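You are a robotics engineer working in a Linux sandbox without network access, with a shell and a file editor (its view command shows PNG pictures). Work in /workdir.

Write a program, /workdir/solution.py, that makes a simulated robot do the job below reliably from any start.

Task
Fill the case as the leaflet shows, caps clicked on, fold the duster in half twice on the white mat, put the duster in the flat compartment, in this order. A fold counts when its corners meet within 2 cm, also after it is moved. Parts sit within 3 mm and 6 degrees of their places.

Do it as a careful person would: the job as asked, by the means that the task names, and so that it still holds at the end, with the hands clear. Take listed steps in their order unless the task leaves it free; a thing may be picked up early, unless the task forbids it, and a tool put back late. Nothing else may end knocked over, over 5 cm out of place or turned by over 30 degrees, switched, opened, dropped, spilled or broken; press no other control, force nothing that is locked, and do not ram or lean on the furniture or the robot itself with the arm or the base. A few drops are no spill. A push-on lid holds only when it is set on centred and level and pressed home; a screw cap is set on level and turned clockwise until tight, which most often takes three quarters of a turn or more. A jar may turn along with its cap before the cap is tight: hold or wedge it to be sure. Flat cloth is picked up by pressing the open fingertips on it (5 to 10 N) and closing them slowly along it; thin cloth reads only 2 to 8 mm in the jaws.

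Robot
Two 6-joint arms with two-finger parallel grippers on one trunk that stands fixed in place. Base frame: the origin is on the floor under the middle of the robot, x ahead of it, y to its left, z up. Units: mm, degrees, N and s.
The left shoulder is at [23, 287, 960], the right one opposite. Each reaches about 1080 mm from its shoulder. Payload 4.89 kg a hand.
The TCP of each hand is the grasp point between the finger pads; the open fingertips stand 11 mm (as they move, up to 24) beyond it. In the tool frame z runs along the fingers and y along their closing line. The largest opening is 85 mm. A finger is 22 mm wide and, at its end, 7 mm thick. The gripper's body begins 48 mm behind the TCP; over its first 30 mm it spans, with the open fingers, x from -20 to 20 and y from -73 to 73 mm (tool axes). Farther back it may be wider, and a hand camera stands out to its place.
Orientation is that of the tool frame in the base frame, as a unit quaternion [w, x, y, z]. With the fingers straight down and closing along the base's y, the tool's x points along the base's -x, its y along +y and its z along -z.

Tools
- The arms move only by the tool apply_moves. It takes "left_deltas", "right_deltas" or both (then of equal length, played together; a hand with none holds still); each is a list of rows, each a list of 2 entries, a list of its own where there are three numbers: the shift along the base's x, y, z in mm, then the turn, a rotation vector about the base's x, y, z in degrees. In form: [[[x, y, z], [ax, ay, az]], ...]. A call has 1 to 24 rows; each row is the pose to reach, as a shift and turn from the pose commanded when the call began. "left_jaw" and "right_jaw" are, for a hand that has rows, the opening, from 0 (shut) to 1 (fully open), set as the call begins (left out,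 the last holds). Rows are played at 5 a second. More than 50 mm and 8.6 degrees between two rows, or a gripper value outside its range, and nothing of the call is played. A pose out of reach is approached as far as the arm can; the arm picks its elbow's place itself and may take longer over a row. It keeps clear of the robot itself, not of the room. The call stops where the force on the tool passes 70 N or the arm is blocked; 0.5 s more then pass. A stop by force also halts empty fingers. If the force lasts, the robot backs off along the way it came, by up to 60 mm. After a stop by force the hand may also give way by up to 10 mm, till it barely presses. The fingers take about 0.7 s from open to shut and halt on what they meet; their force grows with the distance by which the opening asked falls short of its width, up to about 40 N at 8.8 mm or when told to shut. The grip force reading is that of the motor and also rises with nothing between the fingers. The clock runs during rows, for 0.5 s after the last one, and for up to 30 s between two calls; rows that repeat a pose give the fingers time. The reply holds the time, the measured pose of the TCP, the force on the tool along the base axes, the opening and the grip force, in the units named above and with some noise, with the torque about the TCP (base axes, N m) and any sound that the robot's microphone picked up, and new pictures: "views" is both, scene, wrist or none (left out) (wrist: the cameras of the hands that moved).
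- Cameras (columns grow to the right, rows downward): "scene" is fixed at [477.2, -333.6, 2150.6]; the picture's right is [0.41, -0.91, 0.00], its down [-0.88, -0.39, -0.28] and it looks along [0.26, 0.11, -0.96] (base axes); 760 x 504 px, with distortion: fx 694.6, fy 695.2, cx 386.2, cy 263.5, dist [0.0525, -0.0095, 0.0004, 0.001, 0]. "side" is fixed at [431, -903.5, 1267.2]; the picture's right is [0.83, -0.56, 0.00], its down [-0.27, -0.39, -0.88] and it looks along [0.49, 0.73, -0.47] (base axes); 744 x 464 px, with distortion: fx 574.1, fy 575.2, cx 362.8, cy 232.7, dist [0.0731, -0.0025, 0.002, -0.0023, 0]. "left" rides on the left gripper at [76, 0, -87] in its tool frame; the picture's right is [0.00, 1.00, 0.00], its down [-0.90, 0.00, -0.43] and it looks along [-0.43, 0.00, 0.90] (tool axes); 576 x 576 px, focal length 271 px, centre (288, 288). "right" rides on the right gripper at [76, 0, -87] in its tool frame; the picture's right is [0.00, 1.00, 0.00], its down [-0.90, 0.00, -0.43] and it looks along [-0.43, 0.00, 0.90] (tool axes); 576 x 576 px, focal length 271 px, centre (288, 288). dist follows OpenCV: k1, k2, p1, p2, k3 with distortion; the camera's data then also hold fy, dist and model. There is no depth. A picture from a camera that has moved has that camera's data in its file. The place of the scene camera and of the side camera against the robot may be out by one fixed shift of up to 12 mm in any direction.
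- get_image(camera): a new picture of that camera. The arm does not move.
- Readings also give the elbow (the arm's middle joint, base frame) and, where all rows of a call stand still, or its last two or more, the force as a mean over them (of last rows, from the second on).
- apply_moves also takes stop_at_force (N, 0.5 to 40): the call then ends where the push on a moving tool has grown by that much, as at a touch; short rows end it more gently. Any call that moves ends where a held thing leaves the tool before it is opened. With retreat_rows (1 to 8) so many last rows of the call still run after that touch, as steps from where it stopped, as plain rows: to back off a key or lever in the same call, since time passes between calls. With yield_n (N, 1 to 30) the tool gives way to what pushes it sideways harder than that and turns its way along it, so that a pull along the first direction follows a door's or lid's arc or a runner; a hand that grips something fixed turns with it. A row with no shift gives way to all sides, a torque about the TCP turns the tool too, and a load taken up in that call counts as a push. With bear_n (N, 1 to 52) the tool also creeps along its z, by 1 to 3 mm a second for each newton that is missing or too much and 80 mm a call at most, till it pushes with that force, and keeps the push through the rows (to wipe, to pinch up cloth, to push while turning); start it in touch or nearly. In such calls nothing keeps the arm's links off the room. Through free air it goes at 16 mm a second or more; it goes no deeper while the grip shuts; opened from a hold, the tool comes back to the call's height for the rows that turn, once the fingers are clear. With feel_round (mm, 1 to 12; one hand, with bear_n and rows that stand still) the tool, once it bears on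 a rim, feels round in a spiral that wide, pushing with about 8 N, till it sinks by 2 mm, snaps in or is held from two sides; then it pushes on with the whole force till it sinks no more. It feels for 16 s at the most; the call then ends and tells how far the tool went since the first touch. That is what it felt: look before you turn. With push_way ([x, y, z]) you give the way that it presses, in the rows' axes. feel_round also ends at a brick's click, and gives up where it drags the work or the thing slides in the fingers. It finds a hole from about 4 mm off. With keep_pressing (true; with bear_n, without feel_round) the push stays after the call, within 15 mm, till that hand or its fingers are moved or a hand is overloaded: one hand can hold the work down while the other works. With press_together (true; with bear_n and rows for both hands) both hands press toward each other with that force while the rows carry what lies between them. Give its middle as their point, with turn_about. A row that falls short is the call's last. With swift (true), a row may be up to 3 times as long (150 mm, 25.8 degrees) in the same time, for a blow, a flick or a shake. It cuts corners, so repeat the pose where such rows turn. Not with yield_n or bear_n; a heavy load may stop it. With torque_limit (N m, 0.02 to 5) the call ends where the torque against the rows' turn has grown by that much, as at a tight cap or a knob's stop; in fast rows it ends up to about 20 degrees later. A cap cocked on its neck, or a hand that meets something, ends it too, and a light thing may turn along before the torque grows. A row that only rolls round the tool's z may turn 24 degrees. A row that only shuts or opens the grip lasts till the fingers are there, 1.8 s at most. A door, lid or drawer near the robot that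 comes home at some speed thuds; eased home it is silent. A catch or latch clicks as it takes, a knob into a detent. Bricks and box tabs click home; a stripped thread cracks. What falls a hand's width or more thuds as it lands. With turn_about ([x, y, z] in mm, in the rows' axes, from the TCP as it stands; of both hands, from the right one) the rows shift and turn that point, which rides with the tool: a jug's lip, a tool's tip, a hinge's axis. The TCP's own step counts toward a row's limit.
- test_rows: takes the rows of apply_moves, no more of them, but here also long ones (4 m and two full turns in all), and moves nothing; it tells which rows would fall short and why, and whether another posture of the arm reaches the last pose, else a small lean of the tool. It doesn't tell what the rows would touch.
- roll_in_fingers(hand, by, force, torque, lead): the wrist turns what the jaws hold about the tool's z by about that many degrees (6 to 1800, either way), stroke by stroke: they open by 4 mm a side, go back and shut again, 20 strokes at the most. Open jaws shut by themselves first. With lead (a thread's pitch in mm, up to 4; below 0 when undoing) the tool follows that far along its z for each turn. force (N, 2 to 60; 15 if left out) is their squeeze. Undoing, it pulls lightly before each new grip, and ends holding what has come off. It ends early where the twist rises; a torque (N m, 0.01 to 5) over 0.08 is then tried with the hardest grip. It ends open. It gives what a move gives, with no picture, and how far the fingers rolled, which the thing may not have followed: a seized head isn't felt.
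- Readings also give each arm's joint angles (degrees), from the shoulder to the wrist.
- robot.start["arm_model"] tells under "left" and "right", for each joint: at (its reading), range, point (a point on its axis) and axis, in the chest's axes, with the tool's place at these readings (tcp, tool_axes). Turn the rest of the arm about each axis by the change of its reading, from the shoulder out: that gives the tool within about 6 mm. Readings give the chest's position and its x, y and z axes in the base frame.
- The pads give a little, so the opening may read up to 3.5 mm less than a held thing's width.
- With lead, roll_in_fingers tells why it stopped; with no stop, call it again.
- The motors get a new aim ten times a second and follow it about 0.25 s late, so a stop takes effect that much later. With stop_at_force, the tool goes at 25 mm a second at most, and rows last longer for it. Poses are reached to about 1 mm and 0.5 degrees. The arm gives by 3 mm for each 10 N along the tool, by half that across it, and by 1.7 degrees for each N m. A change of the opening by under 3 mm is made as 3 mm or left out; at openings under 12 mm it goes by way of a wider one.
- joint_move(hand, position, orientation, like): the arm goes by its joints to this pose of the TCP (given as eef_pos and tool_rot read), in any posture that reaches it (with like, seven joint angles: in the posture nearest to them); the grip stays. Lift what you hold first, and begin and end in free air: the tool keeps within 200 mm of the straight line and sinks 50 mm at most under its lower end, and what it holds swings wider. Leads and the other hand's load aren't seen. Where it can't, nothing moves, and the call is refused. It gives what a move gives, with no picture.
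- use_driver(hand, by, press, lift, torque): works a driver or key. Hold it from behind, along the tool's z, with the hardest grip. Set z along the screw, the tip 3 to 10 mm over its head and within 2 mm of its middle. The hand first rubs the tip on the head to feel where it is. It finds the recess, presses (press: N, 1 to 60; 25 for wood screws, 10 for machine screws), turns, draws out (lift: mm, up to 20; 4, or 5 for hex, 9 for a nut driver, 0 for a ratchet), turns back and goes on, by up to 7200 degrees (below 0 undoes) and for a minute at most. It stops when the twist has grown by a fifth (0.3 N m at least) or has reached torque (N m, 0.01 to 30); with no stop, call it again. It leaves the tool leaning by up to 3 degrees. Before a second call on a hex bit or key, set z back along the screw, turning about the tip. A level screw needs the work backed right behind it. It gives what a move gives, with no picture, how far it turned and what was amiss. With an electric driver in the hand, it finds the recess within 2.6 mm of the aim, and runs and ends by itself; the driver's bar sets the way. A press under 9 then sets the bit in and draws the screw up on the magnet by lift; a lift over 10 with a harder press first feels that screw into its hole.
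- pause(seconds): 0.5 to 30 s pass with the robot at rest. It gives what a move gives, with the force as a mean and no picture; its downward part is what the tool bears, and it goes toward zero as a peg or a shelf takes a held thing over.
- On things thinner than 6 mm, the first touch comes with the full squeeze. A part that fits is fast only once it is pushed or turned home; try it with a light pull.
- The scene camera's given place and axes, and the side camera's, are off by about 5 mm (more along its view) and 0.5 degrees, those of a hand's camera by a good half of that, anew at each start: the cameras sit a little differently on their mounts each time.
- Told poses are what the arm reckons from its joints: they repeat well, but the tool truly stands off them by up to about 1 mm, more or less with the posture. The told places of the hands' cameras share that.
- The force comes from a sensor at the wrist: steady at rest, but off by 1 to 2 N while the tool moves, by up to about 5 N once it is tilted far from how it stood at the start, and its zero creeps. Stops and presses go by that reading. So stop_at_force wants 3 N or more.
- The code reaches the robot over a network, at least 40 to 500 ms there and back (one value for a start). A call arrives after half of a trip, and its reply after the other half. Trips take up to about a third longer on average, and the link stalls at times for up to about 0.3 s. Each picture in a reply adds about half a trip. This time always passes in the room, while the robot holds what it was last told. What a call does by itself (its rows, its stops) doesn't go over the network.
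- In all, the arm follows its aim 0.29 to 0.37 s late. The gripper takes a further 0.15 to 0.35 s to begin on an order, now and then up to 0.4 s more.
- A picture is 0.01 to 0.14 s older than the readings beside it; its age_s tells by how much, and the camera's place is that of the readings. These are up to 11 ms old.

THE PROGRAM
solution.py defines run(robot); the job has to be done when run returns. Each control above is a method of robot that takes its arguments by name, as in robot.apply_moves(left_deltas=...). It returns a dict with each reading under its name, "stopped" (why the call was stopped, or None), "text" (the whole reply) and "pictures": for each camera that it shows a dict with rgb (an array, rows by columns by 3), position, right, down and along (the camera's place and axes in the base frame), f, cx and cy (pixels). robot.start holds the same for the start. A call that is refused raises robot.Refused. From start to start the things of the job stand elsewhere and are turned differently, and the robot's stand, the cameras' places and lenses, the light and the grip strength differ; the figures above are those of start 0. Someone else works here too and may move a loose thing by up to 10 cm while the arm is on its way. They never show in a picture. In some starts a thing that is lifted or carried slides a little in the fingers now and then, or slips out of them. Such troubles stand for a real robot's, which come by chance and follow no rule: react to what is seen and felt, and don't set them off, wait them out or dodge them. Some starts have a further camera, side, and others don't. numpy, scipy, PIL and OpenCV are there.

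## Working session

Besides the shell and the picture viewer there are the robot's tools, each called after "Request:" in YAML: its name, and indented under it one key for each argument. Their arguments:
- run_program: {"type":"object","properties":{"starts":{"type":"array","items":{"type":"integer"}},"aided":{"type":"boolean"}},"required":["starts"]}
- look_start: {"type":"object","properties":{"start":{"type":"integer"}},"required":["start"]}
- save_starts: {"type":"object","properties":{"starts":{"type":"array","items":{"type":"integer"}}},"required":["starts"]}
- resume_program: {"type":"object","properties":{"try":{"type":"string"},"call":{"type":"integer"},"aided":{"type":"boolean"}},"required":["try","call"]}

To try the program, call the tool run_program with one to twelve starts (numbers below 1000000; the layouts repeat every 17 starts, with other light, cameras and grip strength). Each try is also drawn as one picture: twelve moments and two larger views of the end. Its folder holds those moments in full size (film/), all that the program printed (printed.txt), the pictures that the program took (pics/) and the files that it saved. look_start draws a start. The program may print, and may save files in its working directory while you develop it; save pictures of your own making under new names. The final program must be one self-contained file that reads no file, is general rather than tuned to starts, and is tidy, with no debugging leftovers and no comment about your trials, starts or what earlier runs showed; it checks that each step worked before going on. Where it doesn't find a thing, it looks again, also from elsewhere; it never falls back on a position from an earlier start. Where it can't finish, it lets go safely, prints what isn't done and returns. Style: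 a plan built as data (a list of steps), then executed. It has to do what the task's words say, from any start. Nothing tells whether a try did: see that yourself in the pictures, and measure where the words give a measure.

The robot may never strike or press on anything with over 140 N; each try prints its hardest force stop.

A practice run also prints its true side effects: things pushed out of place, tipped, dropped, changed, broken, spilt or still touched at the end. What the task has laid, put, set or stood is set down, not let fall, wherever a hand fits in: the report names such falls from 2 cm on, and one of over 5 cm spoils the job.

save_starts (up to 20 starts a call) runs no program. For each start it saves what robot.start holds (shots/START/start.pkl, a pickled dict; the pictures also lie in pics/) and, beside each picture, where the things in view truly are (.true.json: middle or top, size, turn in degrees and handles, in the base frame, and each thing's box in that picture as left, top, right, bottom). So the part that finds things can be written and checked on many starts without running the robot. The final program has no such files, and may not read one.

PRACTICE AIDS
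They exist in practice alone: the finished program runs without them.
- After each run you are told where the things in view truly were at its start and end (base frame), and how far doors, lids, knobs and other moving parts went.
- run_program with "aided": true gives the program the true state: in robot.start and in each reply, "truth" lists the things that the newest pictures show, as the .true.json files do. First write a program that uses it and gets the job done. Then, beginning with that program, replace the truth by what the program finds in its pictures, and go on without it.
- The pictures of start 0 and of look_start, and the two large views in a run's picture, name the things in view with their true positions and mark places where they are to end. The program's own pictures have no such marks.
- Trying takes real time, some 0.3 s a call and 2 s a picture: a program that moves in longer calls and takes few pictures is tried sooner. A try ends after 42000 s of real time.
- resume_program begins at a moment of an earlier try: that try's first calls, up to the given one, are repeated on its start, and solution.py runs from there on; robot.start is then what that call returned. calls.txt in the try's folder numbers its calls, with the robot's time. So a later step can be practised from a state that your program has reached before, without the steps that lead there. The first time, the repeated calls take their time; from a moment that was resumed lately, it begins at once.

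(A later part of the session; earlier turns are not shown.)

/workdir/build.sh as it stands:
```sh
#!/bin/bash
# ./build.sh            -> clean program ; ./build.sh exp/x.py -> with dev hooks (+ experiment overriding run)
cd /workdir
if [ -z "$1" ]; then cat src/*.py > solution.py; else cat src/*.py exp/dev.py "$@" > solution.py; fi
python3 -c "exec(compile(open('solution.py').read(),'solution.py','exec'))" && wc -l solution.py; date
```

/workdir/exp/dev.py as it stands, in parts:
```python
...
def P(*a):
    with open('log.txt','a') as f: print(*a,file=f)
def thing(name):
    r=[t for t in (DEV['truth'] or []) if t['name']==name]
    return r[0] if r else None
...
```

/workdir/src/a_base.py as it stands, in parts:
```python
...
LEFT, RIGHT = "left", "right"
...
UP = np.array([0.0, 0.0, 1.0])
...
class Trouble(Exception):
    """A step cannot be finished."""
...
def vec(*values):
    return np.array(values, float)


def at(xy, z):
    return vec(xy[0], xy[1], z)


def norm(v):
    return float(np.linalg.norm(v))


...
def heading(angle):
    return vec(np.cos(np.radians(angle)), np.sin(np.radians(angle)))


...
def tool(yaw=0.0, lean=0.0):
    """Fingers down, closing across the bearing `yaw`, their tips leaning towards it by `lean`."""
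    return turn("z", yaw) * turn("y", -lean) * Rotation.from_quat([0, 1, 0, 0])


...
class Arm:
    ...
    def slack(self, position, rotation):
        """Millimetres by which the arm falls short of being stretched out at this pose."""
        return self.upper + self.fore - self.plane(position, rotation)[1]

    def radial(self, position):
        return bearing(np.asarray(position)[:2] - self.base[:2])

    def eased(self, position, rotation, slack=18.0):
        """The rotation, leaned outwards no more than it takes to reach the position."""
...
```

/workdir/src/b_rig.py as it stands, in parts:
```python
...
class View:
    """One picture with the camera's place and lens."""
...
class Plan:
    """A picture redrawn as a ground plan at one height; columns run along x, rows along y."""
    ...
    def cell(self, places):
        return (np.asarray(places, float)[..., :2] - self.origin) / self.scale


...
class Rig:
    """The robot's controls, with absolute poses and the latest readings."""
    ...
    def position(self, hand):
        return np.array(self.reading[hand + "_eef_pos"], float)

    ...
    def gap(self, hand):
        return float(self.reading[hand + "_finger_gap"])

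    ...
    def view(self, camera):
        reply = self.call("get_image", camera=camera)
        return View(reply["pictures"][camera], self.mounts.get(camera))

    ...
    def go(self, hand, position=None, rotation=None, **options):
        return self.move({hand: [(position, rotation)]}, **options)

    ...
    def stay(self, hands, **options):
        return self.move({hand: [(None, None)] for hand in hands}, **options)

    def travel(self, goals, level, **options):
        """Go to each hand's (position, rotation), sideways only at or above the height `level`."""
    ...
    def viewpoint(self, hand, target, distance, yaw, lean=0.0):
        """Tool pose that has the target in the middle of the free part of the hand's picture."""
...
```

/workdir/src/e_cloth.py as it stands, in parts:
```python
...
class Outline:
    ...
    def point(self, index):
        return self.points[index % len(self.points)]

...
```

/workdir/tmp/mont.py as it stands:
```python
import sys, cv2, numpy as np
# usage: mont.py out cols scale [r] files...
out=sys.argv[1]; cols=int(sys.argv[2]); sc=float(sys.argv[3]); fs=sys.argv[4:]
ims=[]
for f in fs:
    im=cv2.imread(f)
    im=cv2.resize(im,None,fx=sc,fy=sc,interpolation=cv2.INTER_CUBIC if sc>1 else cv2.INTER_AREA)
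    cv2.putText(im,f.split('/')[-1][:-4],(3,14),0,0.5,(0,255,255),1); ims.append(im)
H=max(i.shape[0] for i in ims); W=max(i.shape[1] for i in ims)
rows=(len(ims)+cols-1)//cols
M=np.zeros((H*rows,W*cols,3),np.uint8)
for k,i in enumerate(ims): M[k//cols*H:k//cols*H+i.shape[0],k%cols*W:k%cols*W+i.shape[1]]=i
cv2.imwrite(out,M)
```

View /workdir/start0/pics/000_scene.png

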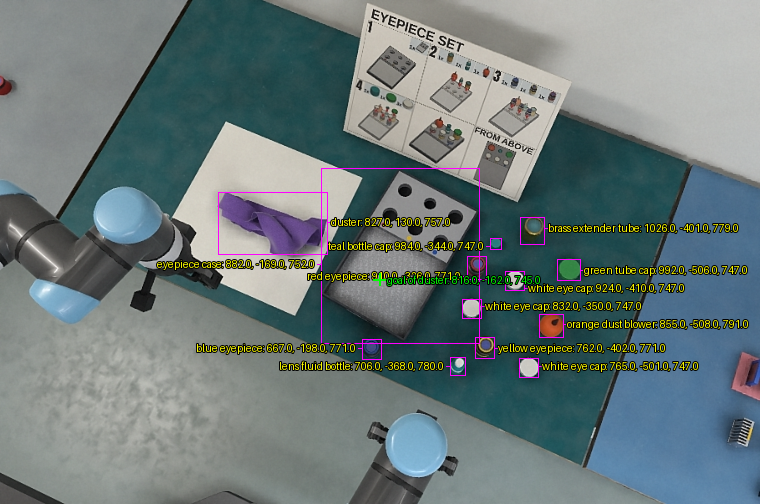

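View /workdir/runs/002_start1/pics/006_right.png

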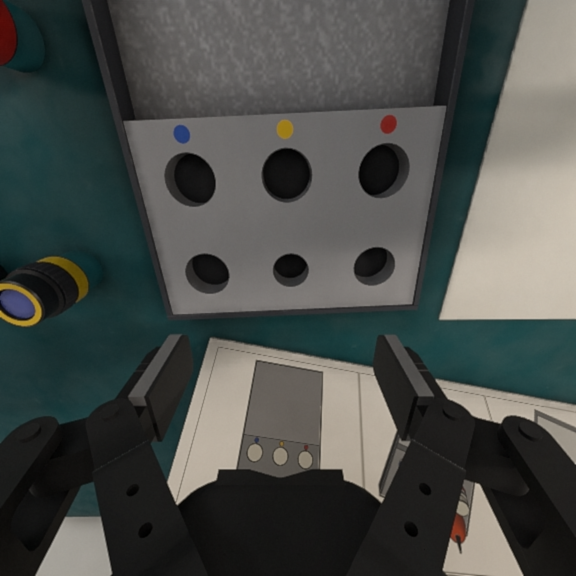

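```bash
cd /workdir && ls runs/002_start1 runs/002_start1/pics shots/1 shots/1/pics; cat shots/1/pics/*scene.true.json | python3 -c "
import json,sys
d=json.load(sys.stdin)
print(type(d))
for t in (d if isinstance(d,list) else d.get('things',d)): print(t)
"; nproc; free -g
```

```text
runs/002_start1:
calls.txt
film
film.png
pics
printed.txt
solution.py

runs/002_start1/pics:
000_left.json
000_left.png
000_right.json
000_right.png
000_scene.json
000_scene.png
000_side.json
000_side.png
001_left.json
001_left.png
002_right.json
002_right.png
003_right.json
003_right.png
005_right.json
005_right.png
006_right.json
006_right.png
007_right.json
007_right.png
009_right.json
009_right.png
009_scene.json
009_scene.png

shots/1:
pics
start.pkl

shots/1/pics:
000_left.json
000_left.png
000_left.true.json
000_right.json
000_right.png
000_right.true.json
000_scene.json
000_scene.png
000_scene.true.json
000_side.json
000_side.png
000_side.true.json
<class 'dict'>
{'name': 'eyepiece case', 'centre': [679.0, -10.0, 752.0], 'size': [198.0, 324.0, 24.0], 'yaw': -88.0, 'tilt': 0, 'foot_top_z': [740.0, 764.0], 'box': [319, 182, 500, 352]}
{'name': 'red eyepiece', 'centre': [665.0, -167.0, 771.0], 'size': [37.0, 37.0, 62.0], 'yaw': -5.0, 'tilt': 0, 'foot_top_z': [740.0, 802.0], 'box': [453, 203, 472, 223]}
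{'name': 'yellow eyepiece', 'centre': [810.0, -174.0, 771.0], 'size': [37.0, 37.0, 62.0], 'yaw': 110.0, 'tilt': 0, 'foot_top_z': [740.0, 802.0], 'box': [403, 155, 420, 177]}
{'name': 'blue eyepiece', 'centre': [635.0, -371.0, 771.0], 'size': [37.0, 37.0, 62.0], 'yaw': -83.0, 'tilt': 0, 'foot_top_z': [740.0, 802.0], 'box': [525, 137, 547, 154]}
{'name': 'brass extender tube', 'centre': [597.0, -161.0, 779.0], 'size': [39.0, 39.0, 78.0], 'yaw': 17.0, 'tilt': 0, 'foot_top_z': [740.0, 818.0], 'box': [475, 223, 498, 245]}
{'name': 'lens fluid bottle', 'centre': [556.0, -246.0, 780.0], 'size': [26.0, 26.0, 80.0], 'yaw': -95.0, 'tilt': 0, 'foot_top_z': [740.0, 820.0], 'box': [521, 211, 536, 226]}
{'name': 'orange dust blower', 'centre': [814.0, -251.0, 791.0], 'size': [45.0, 45.0, 102.0], 'yaw': -73.0, 'tilt': 0, 'foot_top_z': [740.0, 842.0], 'box': [423, 124, 445, 148]}
{'name': 'white eye cap', 'centre': [802.0, -395.0, 747.0], 'size': [38.0, 38.0, 14.0], 'yaw': -50.0, 'tilt': 0, 'foot_top_z': [740.0, 754.0], 'box': [471, 84, 489, 103]}
{'name': 'white eye cap', 'centre': [620.0, -291.0, 747.0], 'size': [38.0, 38.0, 14.0], 'yaw': -146.0, 'tilt': 0, 'foot_top_z': [740.0, 754.0], 'box': [505, 175, 524, 193]}
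{'name': 'white eye cap', 'centre': [533.0, -339.0, 747.0], 'size': [38.0, 38.0, 14.0], 'yaw': -59.0, 'tilt': 0, 'foot_top_z': [740.0, 754.0], 'box': [557, 196, 569, 202]}
{'name': 'green tube cap', 'centre': [714.0, -262.0, 747.0], 'size': [45.0, 45.0, 14.0], 'yaw': -122.0, 'tilt': 0, 'foot_top_z': [740.0, 754.0], 'box': [461, 155, 483, 178]}
{'name': 'teal bottle cap', 'centre': [738.0, -369.0, 747.0], 'size': [22.0, 22.0, 14.0], 'yaw': -68.0, 'tilt': 0, 'foot_top_z': [740.0, 754.0], 'box': [490, 116, 501, 127]}
{'name': 'duster', 'centre': [609.0, 322.0, 758.0], 'corners': [[703.0, 233.0, 743.0], [597.0, 414.0, 759.0], [557.0, 375.0, 765.0], [645.0, 203.0, 754.0]], 'top_z': 795.0, 'own_corners': [[568.0, 380.0, 743.0], [611.0, 316.0, 743.0], [703.0, 233.0, 743.0], [585.0, 268.0, 743.0]], 'lies_open': 0.19, 'box': [313, 348, 358, 451]}
{'name': 'white mat', 'top': [690.0, 300.0, 742.0], 'size': [336.0, 336.0], 'yaw': -90.0}
{'name': 'flat compartment', 'top': [613.0, -13.0, 745.0], 'size': [188.0, 182.0], 'yaw': -88.0}
2
               total        used        free      shared  buff/cache   available
Mem:               3           0           3           0           0           3
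Swap:              0           0           0
```

```bash
cd /workdir && python3 tmp/mont.py tmp/a.png 3 1 runs/002_start1/pics/002_right.png runs/002_start1/pics/003_right.png runs/002_start1/pics/005_right.png runs/002_start1/pics/007_right.png runs/002_start1/pics/009_right.png runs/002_start1/pics/001_left.png; python3 -c "
import pickle,numpy as np
s=pickle.load(open('shots/1/start.pkl','rb'))
print(s.keys()); print(s['arm_model']['right'])
print(s['text'][:1500])
"; cat runs/002_start1/pics/006_right.json
```

```text
dict_keys(['stopped', 'text', 't', 'left_eef_pos', 'left_tool_rot', 'left_contact_force', 'left_torque', 'left_finger_gap', 'left_gripper_force', 'left_joint angles', 'left_elbow', 'right_eef_pos', 'right_tool_rot', 'right_contact_force', 'right_torque', 'right_finger_gap', 'right_gripper_force', 'right_joint angles', 'right_elbow', 'chest position', 'chest axes', 'pictures', 'arm_model'])
{'at': [6.55, 9.25, 0.0, 96.55, 105.94, 90.02, 6.47], 'range': [[-170.0, 170.0], [-95.0, 112.0], [0.0, 0.0], [2.0, 164.0], [-66.0, 273.0], [-170.0, 170.0], [-175.0, 175.0]], 'point': [[60.0, -420.0, 0.0], [44.3, -282.9, 0.0], [44.3, -282.9, 0.0], [127.0, -405.3, 419.5], [501.8, -362.2, 312.8], [487.3, -236.0, 312.8], [586.9, -224.6, 213.0]], 'axis': [[0.0, 0.0, 1.0], [-0.1141, 0.9935, 0.0], [0.0, 0.0, 0.0], [-0.1141, 0.9935, 0.0], [0.1141, -0.9935, 0.0], [-0.9935, -0.1141, -0.0026], [0.0026, 0.0, -1.0]], 'slides': [False, False, False, False, False, False, False], 'tcp': [587.3, -224.6, 71.0], 'tool_axes': [[-1.0, -0.0015, -0.0026], [-0.0015, 1.0, 0.0], [0.0026, 0.0, -1.0]]}
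t: 0.0
left_eef_pos: [639.3, 323.8, 1065.3]
left_tool_rot: [0.003, 0.003, 1.0, 0.002]
left_contact_force: [0.0, 0.0, 0.0]
left_torque: [0.0, 0.0, 0.0]
left_finger_gap: 85.1
left_gripper_force: 0.0
left_joint angles: [-3.7, 11.5, 0.0, 88.7, 100.5, 90.2, -4.0]
left_elbow: [145.1, 418.1, 1376.1]
right_eef_pos: [587.2, -224.9, 1030.8]
right_tool_rot: [0.001, -0.001, 1.0, 0.0]
right_contact_force: [0.0, 0.0, 0.0]
right_torque: [0.0, 0.0, 0.0]
right_finger_gap: 85.1
right_gripper_force: 0.0
right_joint angles: [6.6, 9.2, 0.0, 96.5, 105.9, 90.0, 6.5]
right_elbow: [126.9, -405.1, 1379.2]
chest position: [-0.0, -0.1, 960.1]
chest axes: [[1.0, -0.0002, 0.0], [0.0002, 1.0, 0.0], [0.0, 0.0, 1.0]]
{"position": [733.5, -10.7, 947.0], "right": [0.003, 1.0, 0.0095], "down": [0.9027, -0.0067, 0.4304], "along": [0.4304, 0.0073, -0.9026], "f": 271.1, "cx": 288.0, "cy": 288.0, "age_s": 0.024}
```

View /workdir/tmp/a.png

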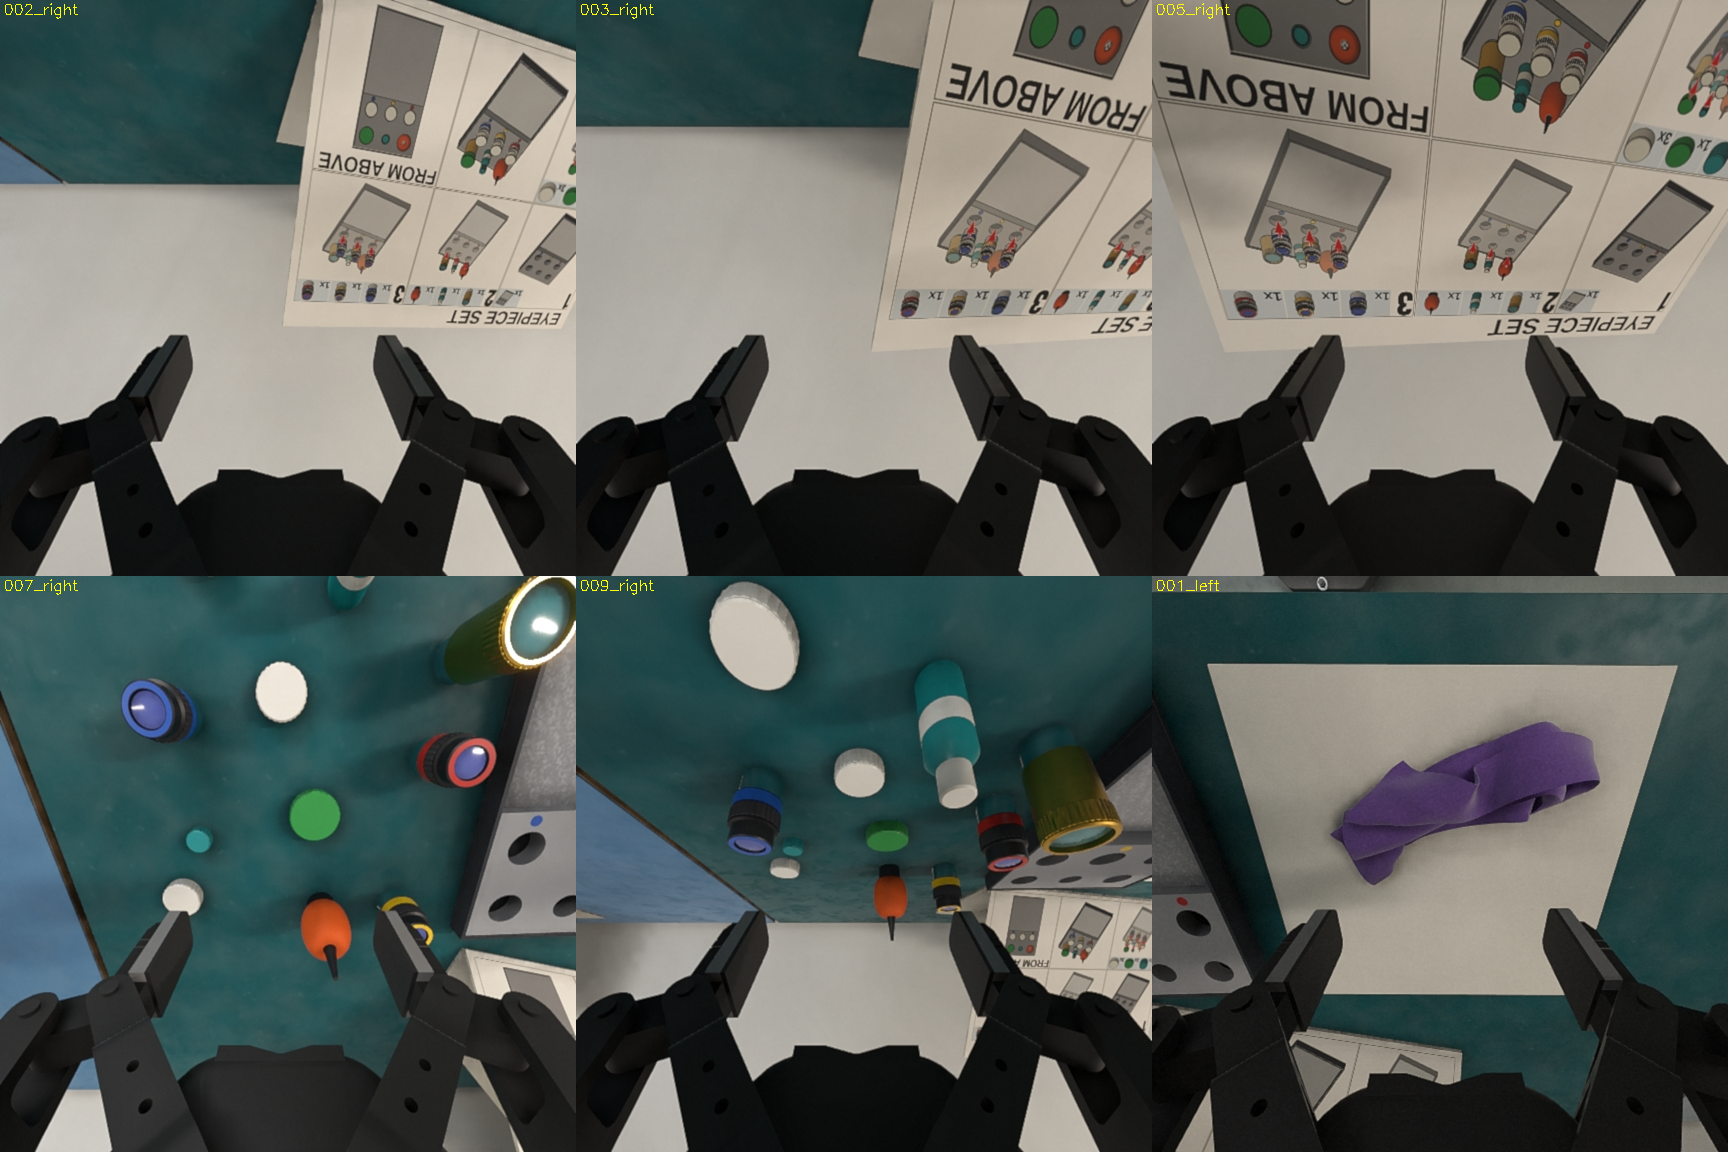

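```bash
cd /workdir && cat > tmp/lib.py <<'EOF'
import json,sys,pickle,glob,numpy as np,cv2
from PIL import Image
import os
os.chdir('/workdir')
exec(''.join(open(f).read() for f in sorted(glob.glob('/workdir/src/*.py'))),globals())
def load(png,mount=None):
    j=json.load(open(png[:-4]+'.json')); j['rgb']=np.array(Image.open(png).convert('RGB'))
    hand=('_left' in png or '_right' in png)
    return View(j,(np.zeros(6) if mount is None else mount) if hand else None)
def save(name,rgb,scale=1):
    im=np.clip(rgb,0,255).astype(np.uint8)
    if scale!=1: im=cv2.resize(im,None,fx=scale,fy=scale,interpolation=cv2.INTER_CUBIC)
    Image.fromarray(im).save(name)
def truth(n):
    d=json.load(open('/workdir/shots/%d/pics/000_scene.true.json'%n))
    return d if isinstance(d,list) else d.get('things',d)
EOF
cat > tmp/t2.py <<'EOF'
exec(open('/workdir/tmp/lib.py').read())
v=load('runs/002_start1/pics/006_right.png')
p=Plan(v,(770,-10),115,764,0.25)
im=(p.rgb*1.5).clip(0,255).astype(np.uint8).copy()
for x in range(660,890,10):
    c=int(p.cell((x,0))[0]); cv2.line(im,(c,0),(c,12),(255,255,0),1); 
    if x%20==0: cv2.putText(im,str(x),(c-12,25),0,0.4,(255,255,0),1)
for y in range(-120,110,10):
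    c=int(p.cell((0,y))[1]); cv2.line(im,(0,c),(12,c),(255,255,0),1); 
    if y%20==0: cv2.putText(im,str(y),(14,c+4),0,0.4,(255,255,0),1)
save('tmp/a.png',im)
EOF
python3 tmp/t2.py
```

```text
(no output)
```

View /workdir/tmp/a.png

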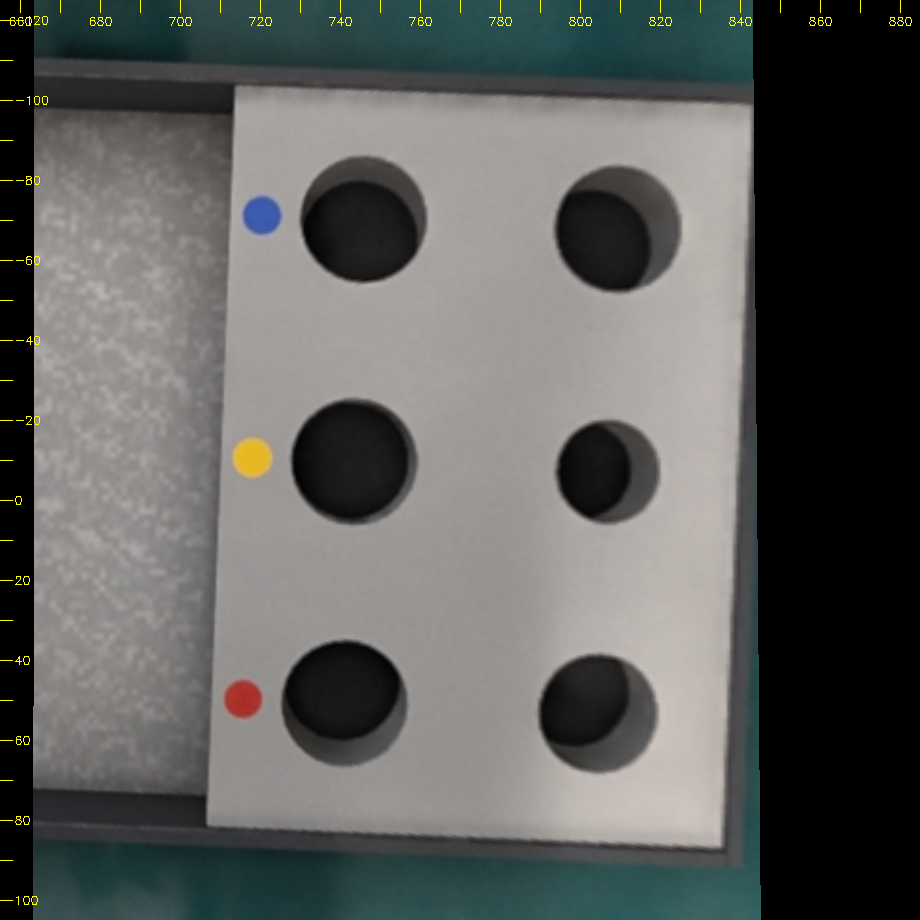

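```bash
cd /workdir && cat > src/d_parts.py <<'EOF'


# ---------------------------------------------------------------- the set and its case

class Kind:
    """One sort of part: its radius, its height and the height at which the pads take it."""

    def __init__(self, radius, height, grip):
        self.radius, self.height, self.grip = radius, height, grip


KINDS = {
    "red eyepiece": Kind(18.5, 62, 46), "yellow eyepiece": Kind(18.5, 62, 46),
    "blue eyepiece": Kind(18.5, 62, 46), "tube": Kind(19.5, 78, 56),
    "bottle": Kind(13, 80, 48), "blower": Kind(22.5, 102, 42),
    "white cap": Kind(19, 14, 0), "green cap": Kind(22.5, 14, 0), "teal cap": Kind(11, 14, 0),
}
TABLE = 740.0
RIM, BED = TABLE + 24, TABLE + 5  # top of the case, and the floor of its holes and compartment
CASE = vec(324, 198)
PITCH = 61.3
# Places in the case's own axes: from its middle towards the holes, and to the left of that.
DOTS = {"red": vec(37, PITCH), "yellow": vec(37, 0), "blue": vec(37, -PITCH)}
HOLES = {"red eyepiece": vec(62.5, PITCH), "yellow eyepiece": vec(62.5, 0), "blue eyepiece": vec(62.5, -PITCH),
         "blower": vec(127, PITCH), "bottle": vec(127, 0), "tube": vec(127, -PITCH)}
COMPARTMENT = vec(-66, 0)


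class Case:
    def __init__(self, middle, yaw):
        self.middle, self.yaw = np.asarray(middle, float), float(yaw)

    def place(self, local):
        local = np.asarray(local, float)
        return self.middle + local[..., :1] * heading(self.yaw) + local[..., 1:] * heading(self.yaw + 90)

    def local(self, places):
        return (np.asarray(places, float)[..., :2] - self.middle) @ np.column_stack(
            [heading(self.yaw), heading(self.yaw + 90)])


def fingertips(gap):
    """How far the fingertips stand beyond the TCP at an opening."""
    return float(np.sqrt(57.5 ** 2 - (gap / 2 - 5.7) ** 2) - 33)


def hand_shape(gap):
    """The hand as balls (x, y, z, radius) in the tool frame."""
    half, tip = gap / 2, fingertips(gap)
    finger = [(8, half + 3.5, tip - 3, 3.5), (8, half + 4, tip - 13, 4), (8, half + 5, tip - 24, 5),
              (7, half + 7, tip - 35, 7), (8, half + 16, tip - 47, 8), (8, half + 25, tip - 51, 8),
              (8, 58, -68, 10), (10, 12, -58, 10)]
    balls = [(x * i, y * side, z, r) for x, y, z, r in finger for i in (-1, 0, 1) for side in (-1, 1)]
    balls += [(0, 0, z, 42) for z in (-110, -150, -190)] + [(81, 0, -98, 27), (55, 0, -115, 22)]
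    return np.array(balls, float)


class Bench:
    """Moves the parts from the table into the case, with the right hand."""

    def __init__(self, rig, case):
        self.rig, self.case = rig, case
        self.loose = []  # (kind's name, place) of what stands on the table
        self.tops = {}  # height reached by each part in the case
        self.level = TABLE + 150

    def columns(self, skip):
        """Everything that stands, but for the thing at `skip`, as rows of (x, y, radius, top)."""
        things = [(name, place, TABLE + KINDS[name].height) for name, place in self.loose]
        things += [(name, self.case.place(HOLES[name]), top) for name, top in self.tops.items()]
        rows = [(0, 0, 0, 0)]
        for name, place, top in things:
            if norm(place - skip) > 12:
                rows += [(*place, 22.5, top - 34), (*place, 5, top)] if name == "blower" else \
                    [(*place, KINDS[name].radius + 2, top)]
        return np.array(rows, float)

    def clearance(self, position, rotation, gap, target):
        """Least distance of the hand from the other parts, the case and whatever stands behind them."""
        shape = hand_shape(gap)
        balls = position + rotation.apply(shape[:, :3])
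        columns = self.columns(target)
        aside = np.linalg.norm(balls[:, None, :2] - columns[:, :2], axis=2) - columns[:, 2]
        parts = np.hypot(np.maximum(aside, 0), np.maximum(balls[:, 2:] - columns[:, 3], 0)).min(1)
        beyond = np.maximum(np.abs(self.case.local(balls)) - CASE / 2, 0)
        case = np.hypot(np.linalg.norm(beyond, axis=1), np.maximum(balls[:, 2] - RIM, 0))
        limit = max(target[0] + 38, self.case.middle[0] + CASE[0] / 2)
        leaflet = limit + 0.33 * (balls[:, 2] - TABLE) - balls[:, 0]
        return float((np.minimum(np.minimum(parts, case), leaflet) - shape[:, 3]).min())

    def hold_pose(self, name, foot, yaw, lean):
        """Tool pose that holds a part whose foot is at the given point."""
        kind, rotation = KINDS[name], tool(yaw, lean)
        tip = fingertips(2 * kind.radius)
        if kind.grip:
            return foot + UP * kind.grip - rotation.apply(UP) * (tip - 13), rotation
        sine = np.sin(np.radians(lean))
        tips = foot + at(heading(yaw) * 9 * sine, 2 + 11 * abs(sine))
        return tips - rotation.apply(UP) * tip, rotation

    def best_yaw(self, name, foot, lean, gap):
        """(cost, yaw) of the best way to have the hand round a part at this lean."""
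        arm, options = self.rig.arms[RIGHT], [(np.inf, 0)]
        for swing in range(-96, 97, 8):
            yaw = arm.radial(foot) + swing
            pose = self.hold_pose(name, foot, yaw, lean)
            if arm.slack(*pose) > 12:
                room = self.clearance(*pose, gap, foot[:2])
                options.append((abs(swing) / 12 + 3 * max(12 - room, 0) + 20 * max(3 - room, 0), yaw))
        return min(options)

    def plan_hold(self, name, source, target):
        """One lean, with a yaw for taking the part and a yaw for setting it down."""
        width = 2 * KINDS[name].radius
        options = []
        for lean in range(28 if name == "blower" else 0, 50, 4):
            (take, first), (put, second) = (self.best_yaw(name, foot, lean, width + extra)
                                            for foot, extra in ((source, 14), (target, 9)))
            options.append((take + put + lean / 2, lean, first, second))
        cost, lean, first, second = min(options)
        if cost == np.inf:
            raise Trouble(f"the {name} is out of reach")
        return lean, first, second
EOF
cat > tmp/t3.py <<'EOF'
exec(open('/workdir/tmp/lib.py').read())
import time
NAMES={'red eyepiece':'red eyepiece','yellow eyepiece':'yellow eyepiece','blue eyepiece':'blue eyepiece','brass extender tube':'tube','lens fluid bottle':'bottle','orange dust blower':'blower','white eye cap':'white cap','green tube cap':'green cap','teal bottle cap':'teal cap'}
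class R: pass
t0=time.time()
for n in range(17):
    r=R(); r.start=pickle.load(open('shots/%d/start.pkl'%n,'rb')); rig=Rig(r)
    T={}
    for f in glob.glob('shots/%d/pics/*.true.json'%n):
        d=json.load(open(f)); d=d if isinstance(d,list) else d.get('things',d)
        for t in d: T[(t['name'],tuple(t.get('centre',t.get('top'))))]=t
    T=list(T.values())
    c=[t for t in T if t['name']=='eyepiece case'][0]
    b=Bench(rig,Case(c['centre'][:2],c['yaw']+90))
    b.loose=[(NAMES[t['name']],np.array(t['centre'][:2])) for t in T if t['name'] in NAMES]
    out=[]
    for name,on in [(k,None) for k in ['tube','bottle','blower','blue eyepiece','yellow eyepiece','red eyepiece']]+[('teal cap','bottle'),('green cap','tube'),('white cap','blue eyepiece'),('white cap','yellow eyepiece'),('white cap','red eyepiece')]:
        i=[i for i,l in enumerate(b.loose) if l[0]==name]
        if not i: out.append('--'); continue
        src=at(b.loose[i[0]][1],TABLE); tgt=at(b.case.place(HOLES[on or name]),BED if on is None else b.tops.get(on,800)-10)
        lean,y1,y2=b.plan_hold(name,src,tgt); w=2*KINDS[name].radius
        c1=b.clearance(*b.hold_pose(name,src,y1,lean),w+14,src[:2]); c2=b.clearance(*b.hold_pose(name,tgt,y2,lean),w+9,tgt[:2])
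        out.append('%d:%d/%d'%(lean,c1,c2)); b.loose.pop(i[0]); b.tops[on or name]=tgt[2]+KINDS[name].height
    print(n,' '.join(out))
print(time.time()-t0)
EOF
python3 tmp/t3.py
```

```text
0 16:40/22 28:20/12 32:50/8 0:28/14 4:48/11 8:24/11 20:29/15 12:40/11 0:94/13 4:39/14 8:83/12
1 0:26/24 0:38/15 28:15/7 0:35/14 0:27/12 4:27/12 0:29/15 0:69/13 0:28/13 0:62/14 0:167/12
2 0:40/24 0:62/15 28:16/7 0:45/14 0:26/12 4:50/12 4:55/15 0:119/13 0:47/13 0:112/14 0:26/12
3 0:39/20 0:66/15 28:12/8 0:46/14 0:20/12 0:62/12 0:29/15 0:43/12 0:168/12 0:25/14 0:45/13
4 0:38/24 0:24/12 28:22/8 0:39/14 0:42/12 0:56/12 0:52/15 0:144/11 0:50/12 0:15/12 0:20/14
5 0:39/24 0:36/12 28:23/8 0:56/14 0:41/12 0:13/11 0:81/15 0:27/14 0:49/12 0:81/12 0:64/13
6 0:42/24 0:26/13 28:17/8 0:19/14 0:34/12 0:32/11 0:58/15 0:56/13 0:58/11 0:67/12 0:72/11
7 0:46/24 0:13/13 28:15/8 0:47/14 0:32/11 0:108/12 0:37/15 0:22/11 0:43/12 0:25/13 0:70/14
8 0:17/24 8:31/14 28:29/8 0:31/14 0:38/11 4:35/11 8:17/16 0:34/12 0:48/13 0:53/13 4:121/11
9 0:39/24 0:27/11 28:13/8 0:44/14 0:56/12 0:43/11 0:42/15 0:61/13 0:19/13 0:45/11 0:101/13
10 0:29/24 0:20/14 28:36/8 0:41/14 0:18/11 0:37/11 0:21/15 0:55/12 0:58/12 0:97/13 0:66/11
11 4:51/24 12:28/12 28:15/7 0:59/14 0:34/12 4:55/12 8:19/16 4:24/13 0:75/13 0:53/14 4:162/12
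12 0:28/24 0:64/14 28:33/8 0:38/14 0:37/11 0:60/11 0:24/15 0:32/12 0:54/12 0:110/13 0:157/11
13 0:13/24 0:12/15 28:49/7 0:31/14 0:36/12 4:34/12 0:26/16 0:63/13 0:37/13 0:98/14 0:88/12
14 0:24/24 20:23/14 28:19/8 0:61/14 0:33/12 4:43/11 8:108/16 0:31/13 8:24/14 12:21/14 4:177/13
15 0:38/24 0:30/13 28:31/8 0:31/14 0:45/12 0:30/12 0:161/15 8:26/12 0:70/12 0:31/12 0:26/13
16 0:48/24 0:38/12 28:12/8 0:46/14 0:34/12 0:59/12 0:54/15 0:25/13 0:30/11 0:111/12 0:12/14
30.16401219367981
```

```bash
cd /workdir && cat > exp/x_case1.py <<'EOF'
NAMES={'red eyepiece':'red eyepiece','yellow eyepiece':'yellow eyepiece','blue eyepiece':'blue eyepiece','brass extender tube':'tube','lens fluid bottle':'bottle','orange dust blower':'blower','white eye cap':'white cap','green tube cap':'green cap','teal bottle cap':'teal cap'}
SEEN={}
def snap(rig,tag,cam=RIGHT):
    v=rig.view(cam)
    pickle.dump(dict(tag=tag,truth=DEV['truth'],pos=rig.position(RIGHT),rot=rig.rotation(RIGHT).as_quat(),gap=rig.gap(RIGHT)),open('t%03d.pkl'%DEV['n'],'wb'))
    return v
def tr(name):
    return [(t['centre'],t['tilt']) for t in DEV['truth'] if NAMES.get(t['name'])==name]
def run(robot):
    rig=Rig(robot); H=[RIGHT]
    rig.travel({LEFT:(vec(330,620,1080),tool(20)),RIGHT:(vec(300,-680,1080),tool(-30))},1000)
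    snap(rig,'scene','scene')
    c=thing('eyepiece case'); case=Case(c['centre'][:2],c['yaw']+90); b=Bench(rig,case)
    b.loose=[(NAMES[t['name']],np.array(t['centre'][:2])) for t in DEV['truth'] if t['name'] in NAMES]
    P('loose',len(b.loose))
    for k,(du,dv) in enumerate([(-110,-260),(130,-260)]):
        p=at(case.place((du,dv)),TABLE)
        rig.travel({RIGHT:rig.viewpoint(RIGHT,p,400,0)},b.level); snap(rig,'survey%d'%k)
    p=at(case.place((70,0)),RIM)
    for k,(sw,d) in enumerate([(0,330),(-65,230),(0,210),(65,230)]):
        rig.travel({RIGHT:rig.viewpoint(RIGHT,p,d,rig.arms[RIGHT].radial(p)+sw)},b.level-10); snap(rig,'cal%d'%k)
    for name,on in [(k,None) for k in ['tube','bottle','blower','blue eyepiece','yellow eyepiece','red eyepiece']]+[('teal cap','bottle'),('green cap','tube'),('white cap','blue eyepiece'),('white cap','yellow eyepiece'),('white cap','red eyepiece')]:
        i=[i for i,l in enumerate(b.loose) if l[0]==name]
        if not i: continue
        src=at(b.loose[i[0]][1],TABLE); hole=case.place(HOLES[on or name])
        if on and tr(on): hole=np.array(tr(on)[0][0][:2])
        tgt=at(hole,BED if on is None else b.tops.get(on,800)-10)
        lean,y1,y2=b.plan_hold(name,src,tgt); w=2*KINDS[name].radius
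        P('=====',name,on,'lean',lean,'yaws',round(y1),round(y2),'src',src,'tgt',tgt.round(1))
        p,r=b.hold_pose(name,src,y1,lean); top=at(p,b.level)
        rig.travel({RIGHT:(top,rig.arms[RIGHT].eased(top,r,8))},b.level,jaw=85,dwell=1); snap(rig,'above '+name)
        near=[t for t in tr(name) if norm(np.array(t[0][:2])-src[:2])<110]
        now=min(near,key=lambda t:norm(np.array(t[0][:2])-src[:2]),default=None)
        if now and norm(np.array(now[0][:2])-src[:2])>2:
            P('MOVED',now); src=at(now[0],TABLE); b.loose[i[0]]=(name,src[:2]); lean,y1,y2=b.plan_hold(name,src,tgt)
            p,r=b.hold_pose(name,src,y1,lean); top=at(p,b.level); rig.travel({RIGHT:(top,rig.arms[RIGHT].eased(top,r,8))},b.level)
        if on: rig.go(RIGHT,p+UP*45,r,jaw=w+14,dwell=1); snap(rig,'near '+name)
        rig.go(RIGHT,p+UP*8,r,jaw=w+14,step=30)
        rig.go(RIGHT,p,r,stop_at_force=8)
        rig.stay(H,jaw=0); b.loose.pop(i[0])
        lv=TABLE+115+(p[2]-TABLE); top=at(p,max(lv,b.level))
        rig.go(RIGHT,top,rig.arms[RIGHT].eased(top,r,8))
        p,r=b.hold_pose(name,tgt,y2,lean); top=at(p,max(lv,b.level))
        rig.travel({RIGHT:(top,rig.arms[RIGHT].eased(top,r,8))},lv,dwell=1); snap(rig,'carry '+name); P('held',tr(name))
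        if on is None:
            rig.go(RIGHT,p+UP*(RIM-BED+4),r,step=30,dwell=1)
            rig.go(RIGHT,p-UP*3,r,stop_at_force=8)
            P('left to go',(rig.position(RIGHT)-p).round(1))
            if rig.position(RIGHT)[2]-p[2]>3:
                rig.stay(H,bear_n=20,feel_round=5,push_way=[0,0,-1]); P('left to go',(rig.position(RIGHT)-p).round(1))
            b.tops[name]=BED+KINDS[name].height
        else:
            rig.go(RIGHT,p+UP*15,r,step=30,dwell=1)
            rig.go(RIGHT,p-UP*6,r,stop_at_force=5)
            P('left to go',(rig.position(RIGHT)-p).round(1))
            for f in (15,30,48):
                rep=rig.stay(H,bear_n=f,push_way=[0,0,-1],dwell=3); P('left to go',(rig.position(RIGHT)-p).round(1))
                if 'click' in rig.reading['text']: break
            b.tops[on]=b.tops.get(on,800)+4
        rig.stay(H,jaw=w+9)
        rig.go(RIGHT,at(p,b.level),rig.arms[RIGHT].eased(at(p,b.level),r,8),step=35); snap(rig,'after '+name); P('now',tr(name))
    p=at(case.place((70,0)),RIM+40)
    rig.travel({RIGHT:rig.viewpoint(RIGHT,p,190,rig.arms[RIGHT].radial(p),20)},b.level); snap(rig,'final')
EOF
./build.sh exp/x_case1.py; cat tmp/fake.py
```

```text
803 solution.py
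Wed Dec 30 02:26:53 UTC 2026
# kinematic stand-in for the robot: checks row limits and catches crashes before a real try
import pickle, json, sys, os, numpy as np
from scipy.spatial.transform import Rotation as Ro
class Fake:
    class Refused(Exception): pass
    def __init__(s,i):
        s.start=pickle.load(open(f'/workdir/shots/{i}/start.pkl','rb')); s.r=dict(s.start)
        s.start['truth']=json.load(open(f'/workdir/shots/{i}/pics/000_scene.true.json'))['things']
    def apply_moves(s,**a):
        r=dict(s.r); r['text']=''; r['stopped']=None
        for h in('left','right'):
            if h+'_deltas' not in a: continue
            D=np.array(a[h+'_deltas']); assert len(D)<=24
            Z=np.concatenate([np.zeros((1,2,3)),D]); k=3 if a.get('swift') else 1
            assert np.linalg.norm(np.diff(Z[:,0],axis=0),axis=1).max()<=50*k
            R=Ro.from_rotvec(Z[:,1],degrees=True); assert np.degrees((R[1:]*R[:-1].inv()).magnitude()).max()<=8.6*k
            r[h+'_eef_pos']=(np.array(r[h+'_eef_pos'])+D[-1,0]).round(1); q=r[h+'_tool_rot']; q=(R[-1]*Ro.from_quat([*q[1:],q[0]])).as_quat(); r[h+'_tool_rot']=[q[3],*q[:3]]
            if h+'_jaw' in a: r[h+'_finger_gap']=max(1.6,85*a[h+'_jaw'])
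            r['t']+=len(D)/5/(1+('left_deltas' in a and 'right_deltas' in a))
        r['t']+=.8; s.r=r; return r
    def get_image(s,camera):
        r=dict(s.r); r['pictures']={camera:s.start['pictures']['scene']}; return r
    def pause(s,seconds): return s.r
if __name__=='__main__':
    os.makedirs('/tmp/fk',exist_ok=True); os.chdir('/tmp/fk'); os.system('rm -f /tmp/fk/*')
    G={}; exec(compile(open('/workdir/solution.py').read(),'solution.py','exec'),G)
    for i in sys.argv[1:]: G['run'](Fake(int(i)))
```

```bash
cd /workdir && python3 tmp/fake.py 0 && grep -c . /tmp/fk/log.txt && tail -3 /tmp/fk/log.txt
```

```text
244
now [([765.0, -501.0, 747.0], 0), ([832.0, -350.0, 747.0], 0), ([924.0, -410.0, 747.0], 0)]
#183 t=205 r=2   r[ 968.9 -171.6  919. ] F[0 0 0] g47.0/0  
#184 t=205 r=2 snap get_image  
```

Request:
run_program:
  starts: [0,1,14]
  aided: true

```text
start 0: the program ran to its end; ended at 315 s after 190 calls; force stops 0; side effects: none; picture: runs/008_start0/film.png
truly, at the start (base frame, mm): eyepiece case middle [882.0, -169.0, 752.0], turned -96.0 degrees; red eyepiece middle [910.0, -326.0, 771.0], turned -176.0 degrees; yellow eyepiece middle [762.0, -402.0, 771.0], turned -169.0 degrees; blue eyepiece middle [667.0, -198.0, 771.0], turned -129.0 degrees; brass extender tube middle [1026.0, -401.0, 779.0], turned 170.0 degrees; lens fluid bottle middle [706.0, -368.0, 780.0], turned 64.0 degrees; orange dust blower middle [855.0, -508.0, 791.0], turned 147.0 degrees; white eye cap middle [765.0, -501.0, 747.0], turned -102.0 degrees; white eye cap middle [832.0, -350.0, 747.0], turned -149.0 degrees; white eye cap middle [924.0, -410.0, 747.0], turned 7.0 degrees; green tube cap middle [992.0, -506.0, 747.0],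 turned 25.0 degrees; teal bottle cap middle [984.0, -344.0, 747.0], turned -167.0 degrees; duster middle [827.0, 130.0, 757.0], its own corners [[807.0, 209.0, 743.0], [818.0, 131.0, 743.0], [890.0, 9.0, 743.0], [773.0, 90.0, 743.0]], 23% lying open; white mat top [840.0, 150.0, 742.0], turned -90.0 degrees; flat compartment top [816.0, -162.0, 745.0], turned -96.0 degrees
truly, at the end (base frame, mm): eyepiece case middle [882.0, -169.0, 752.0], turned -96.0 degrees; red eyepiece middle [949.0, -113.0, 776.0], turned -138.0 degrees; yellow eyepiece middle [942.0, -175.0, 776.0], turned -131.0 degrees; blue eyepiece middle [936.0, -236.0, 776.0], turned -138.0 degrees; brass extender tube middle [1001.0, -243.0, 784.0], turned -180.0 degrees; lens fluid bottle middle [1007.0, -182.0, 785.0], turned 26.0 degrees; orange dust blower middle [1014.0, -120.0, 796.0], turned 131.0 degrees; white eye cap middle [936.0, -236.0, 803.0], turned -74.0 degrees; white eye cap middle [942.0, -175.0, 803.0], turned -118.0 degrees; white eye cap middle [949.0, -113.0, 803.0], turned 48.0 degrees; green tube cap middle [1001.0, -243.0, 819.0], turned 48.0 degrees; teal bottle cap middle [1007.0, -182.0, 821.0], turned -152.0 degrees; duster middle [827.0, 130.0, 757.0], its own corners [[807.0, 209.0, 743.0], [818.0, 131.0, 743.0], [890.0, 9.0, 743.0], [773.0, 90.0, 743.0]], 23% lying open; white mat top [840.0, 150.0, 742.0], turned -90.0 degrees; flat compartment top [817.0, -162.0, 745.0], turned -96.0 degrees; eyepiece leaflet middle [1190.0, -144.0, 873.0], turned -91.0 degrees

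start 1: the program ran to its end; ended at 300 s after 190 calls; force stops 0; side effects: none; picture: runs/008_start1/film.png
truly, at the start (base frame, mm): eyepiece case middle [679.0, -10.0, 752.0], turned -88.0 degrees; red eyepiece middle [665.0, -167.0, 771.0], turned -5.0 degrees; yellow eyepiece middle [810.0, -174.0, 771.0], turned 110.0 degrees; blue eyepiece middle [635.0, -371.0, 771.0], turned -83.0 degrees; brass extender tube middle [597.0, -161.0, 779.0], turned 17.0 degrees; lens fluid bottle middle [556.0, -246.0, 780.0], turned -95.0 degrees; orange dust blower middle [814.0, -251.0, 791.0], turned -73.0 degrees; white eye cap middle [802.0, -395.0, 747.0], turned -50.0 degrees; white eye cap middle [620.0, -291.0, 747.0], turned -146.0 degrees; white eye cap middle [533.0, -339.0, 747.0], turned -59.0 degrees; green tube cap middle [714.0, -262.0, 747.0], turned -122.0 degrees; teal bottle cap middle [738.0, -369.0, 747.0], turned -68.0 degrees; duster middle [609.0, 322.0, 758.0], its own corners [[568.0, 380.0, 743.0], [611.0, 316.0, 743.0], [703.0, 233.0, 743.0], [585.0, 268.0, 743.0]], 19% lying open; white mat top [690.0, 300.0, 742.0], turned -90.0 degrees; flat compartment top [613.0, -13.0, 745.0], turned -88.0 degrees
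truly, at the end (base frame, mm): eyepiece case middle [679.0, -10.0, 752.0], turned -88.0 degrees; red eyepiece middle [737.0, 54.0, 776.0], turned 21.0 degrees; yellow eyepiece middle [740.0, -8.0, 776.0], turned 138.0 degrees; blue eyepiece middle [742.0, -69.0, 776.0], turned -59.0 degrees; brass extender tube middle [807.0, -67.0, 784.0], turned 17.0 degrees; lens fluid bottle middle [805.0, -5.0, 785.0], turned -55.0 degrees; orange dust blower middle [802.0, 57.0, 796.0], turned -19.0 degrees; white eye cap middle [742.0, -69.0, 803.0], turned -12.0 degrees; white eye cap middle [740.0, -8.0, 803.0], turned -120.0 degrees; white eye cap middle [737.0, 54.0, 803.0], turned -34.0 degrees; green tube cap middle [807.0, -67.0, 819.0], turned -102.0 degrees; teal bottle cap middle [805.0, -5.0, 821.0], turned -46.0 degrees; duster middle [609.0, 322.0, 758.0], its own corners [[568.0, 380.0, 743.0], [611.0, 316.0, 743.0], [703.0, 233.0, 743.0], [585.0, 268.0, 743.0]], 19% lying open; white mat top [690.0, 300.0, 742.0], turned -90.0 degrees; flat compartment top [613.0, -13.0, 745.0], turned -88.0 degrees; eyepiece leaflet middle [1019.0, 104.0, 873.0], turned -104.0 degrees

start 14: the program ran to its end; ended at 302 s after 190 calls; force stops 0; side effects: none; picture: runs/008_start14/film.png
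truly, at the start (base frame, mm): eyepiece case middle [770.0, 2.0, 752.0], turned -93.0 degrees; red eyepiece middle [702.0, -339.0, 771.0], turned -43.0 degrees; yellow eyepiece middle [911.0, -274.0, 771.0], turned -66.0 degrees; blue eyepiece middle [729.0, -210.0, 771.0], turned -66.0 degrees; brass extender tube middle [780.0, -281.0, 779.0], turned 109.0 degrees; lens fluid bottle middle [990.0, -78.0, 780.0], turned -49.0 degrees; orange dust blower middle [802.0, -199.0, 791.0], turned -25.0 degrees; white eye cap middle [983.0, -252.0, 747.0], turned 128.0 degrees; white eye cap middle [987.0, -165.0, 747.0], turned 166.0 degrees; white eye cap middle [631.0, -324.0, 747.0], turned -80.0 degrees; green tube cap middle [883.0, -197.0, 747.0], turned -11.0 degrees; teal bottle cap middle [777.0, -427.0, 747.0], turned 159.0 degrees; duster middle [806.0, 282.0, 758.0], its own corners [[766.0, 352.0, 743.0], [803.0, 287.0, 743.0], [890.0, 177.0, 743.0], [769.0, 248.0, 743.0]], 21% lying open; white mat top [790.0, 300.0, 742.0], turned -90.0 degrees; flat compartment top [704.0, 6.0, 745.0], turned -93.0 degrees
truly, at the end (base frame, mm): eyepiece case middle [770.0, 3.0, 752.0], turned -93.0 degrees; red eyepiece middle [834.0, 62.0, 776.0], turned -4.0 degrees; yellow eyepiece middle [830.0, 0.0, 776.0], turned -31.0 degrees; blue eyepiece middle [827.0, -62.0, 776.0], turned -57.0 degrees; brass extender tube middle [892.0, -65.0, 784.0], turned 124.0 degrees; lens fluid bottle middle [895.0, -3.0, 785.0], turned 7.0 degrees; orange dust blower middle [971.0, 56.0, 760.0], turned -30.0 degrees; white eye cap middle [827.0, -62.0, 803.0], turned 149.0 degrees; white eye cap middle [830.0, 0.0, 803.0], turned -172.0 degrees; white eye cap middle [834.0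, 62.0, 803.0], turned -57.0 degrees; green tube cap middle [892.0, -65.0, 819.0], turned 12.0 degrees; teal bottle cap middle [895.0, -3.0, 821.0], turned -167.0 degrees; duster middle [806.0, 282.0, 758.0], its own corners [[766.0, 352.0, 743.0], [803.0, 287.0, 743.0], [890.0, 177.0, 743.0], [769.0, 248.0, 743.0]], 21% lying open; white mat top [790.0, 300.0, 742.0], turned -90.0 degrees; flat compartment top [704.0, 7.0, 745.0], turned -93.0 degrees; eyepiece leaflet middle [1138.0, 11.0, 873.0], turned -92.0 degrees
```

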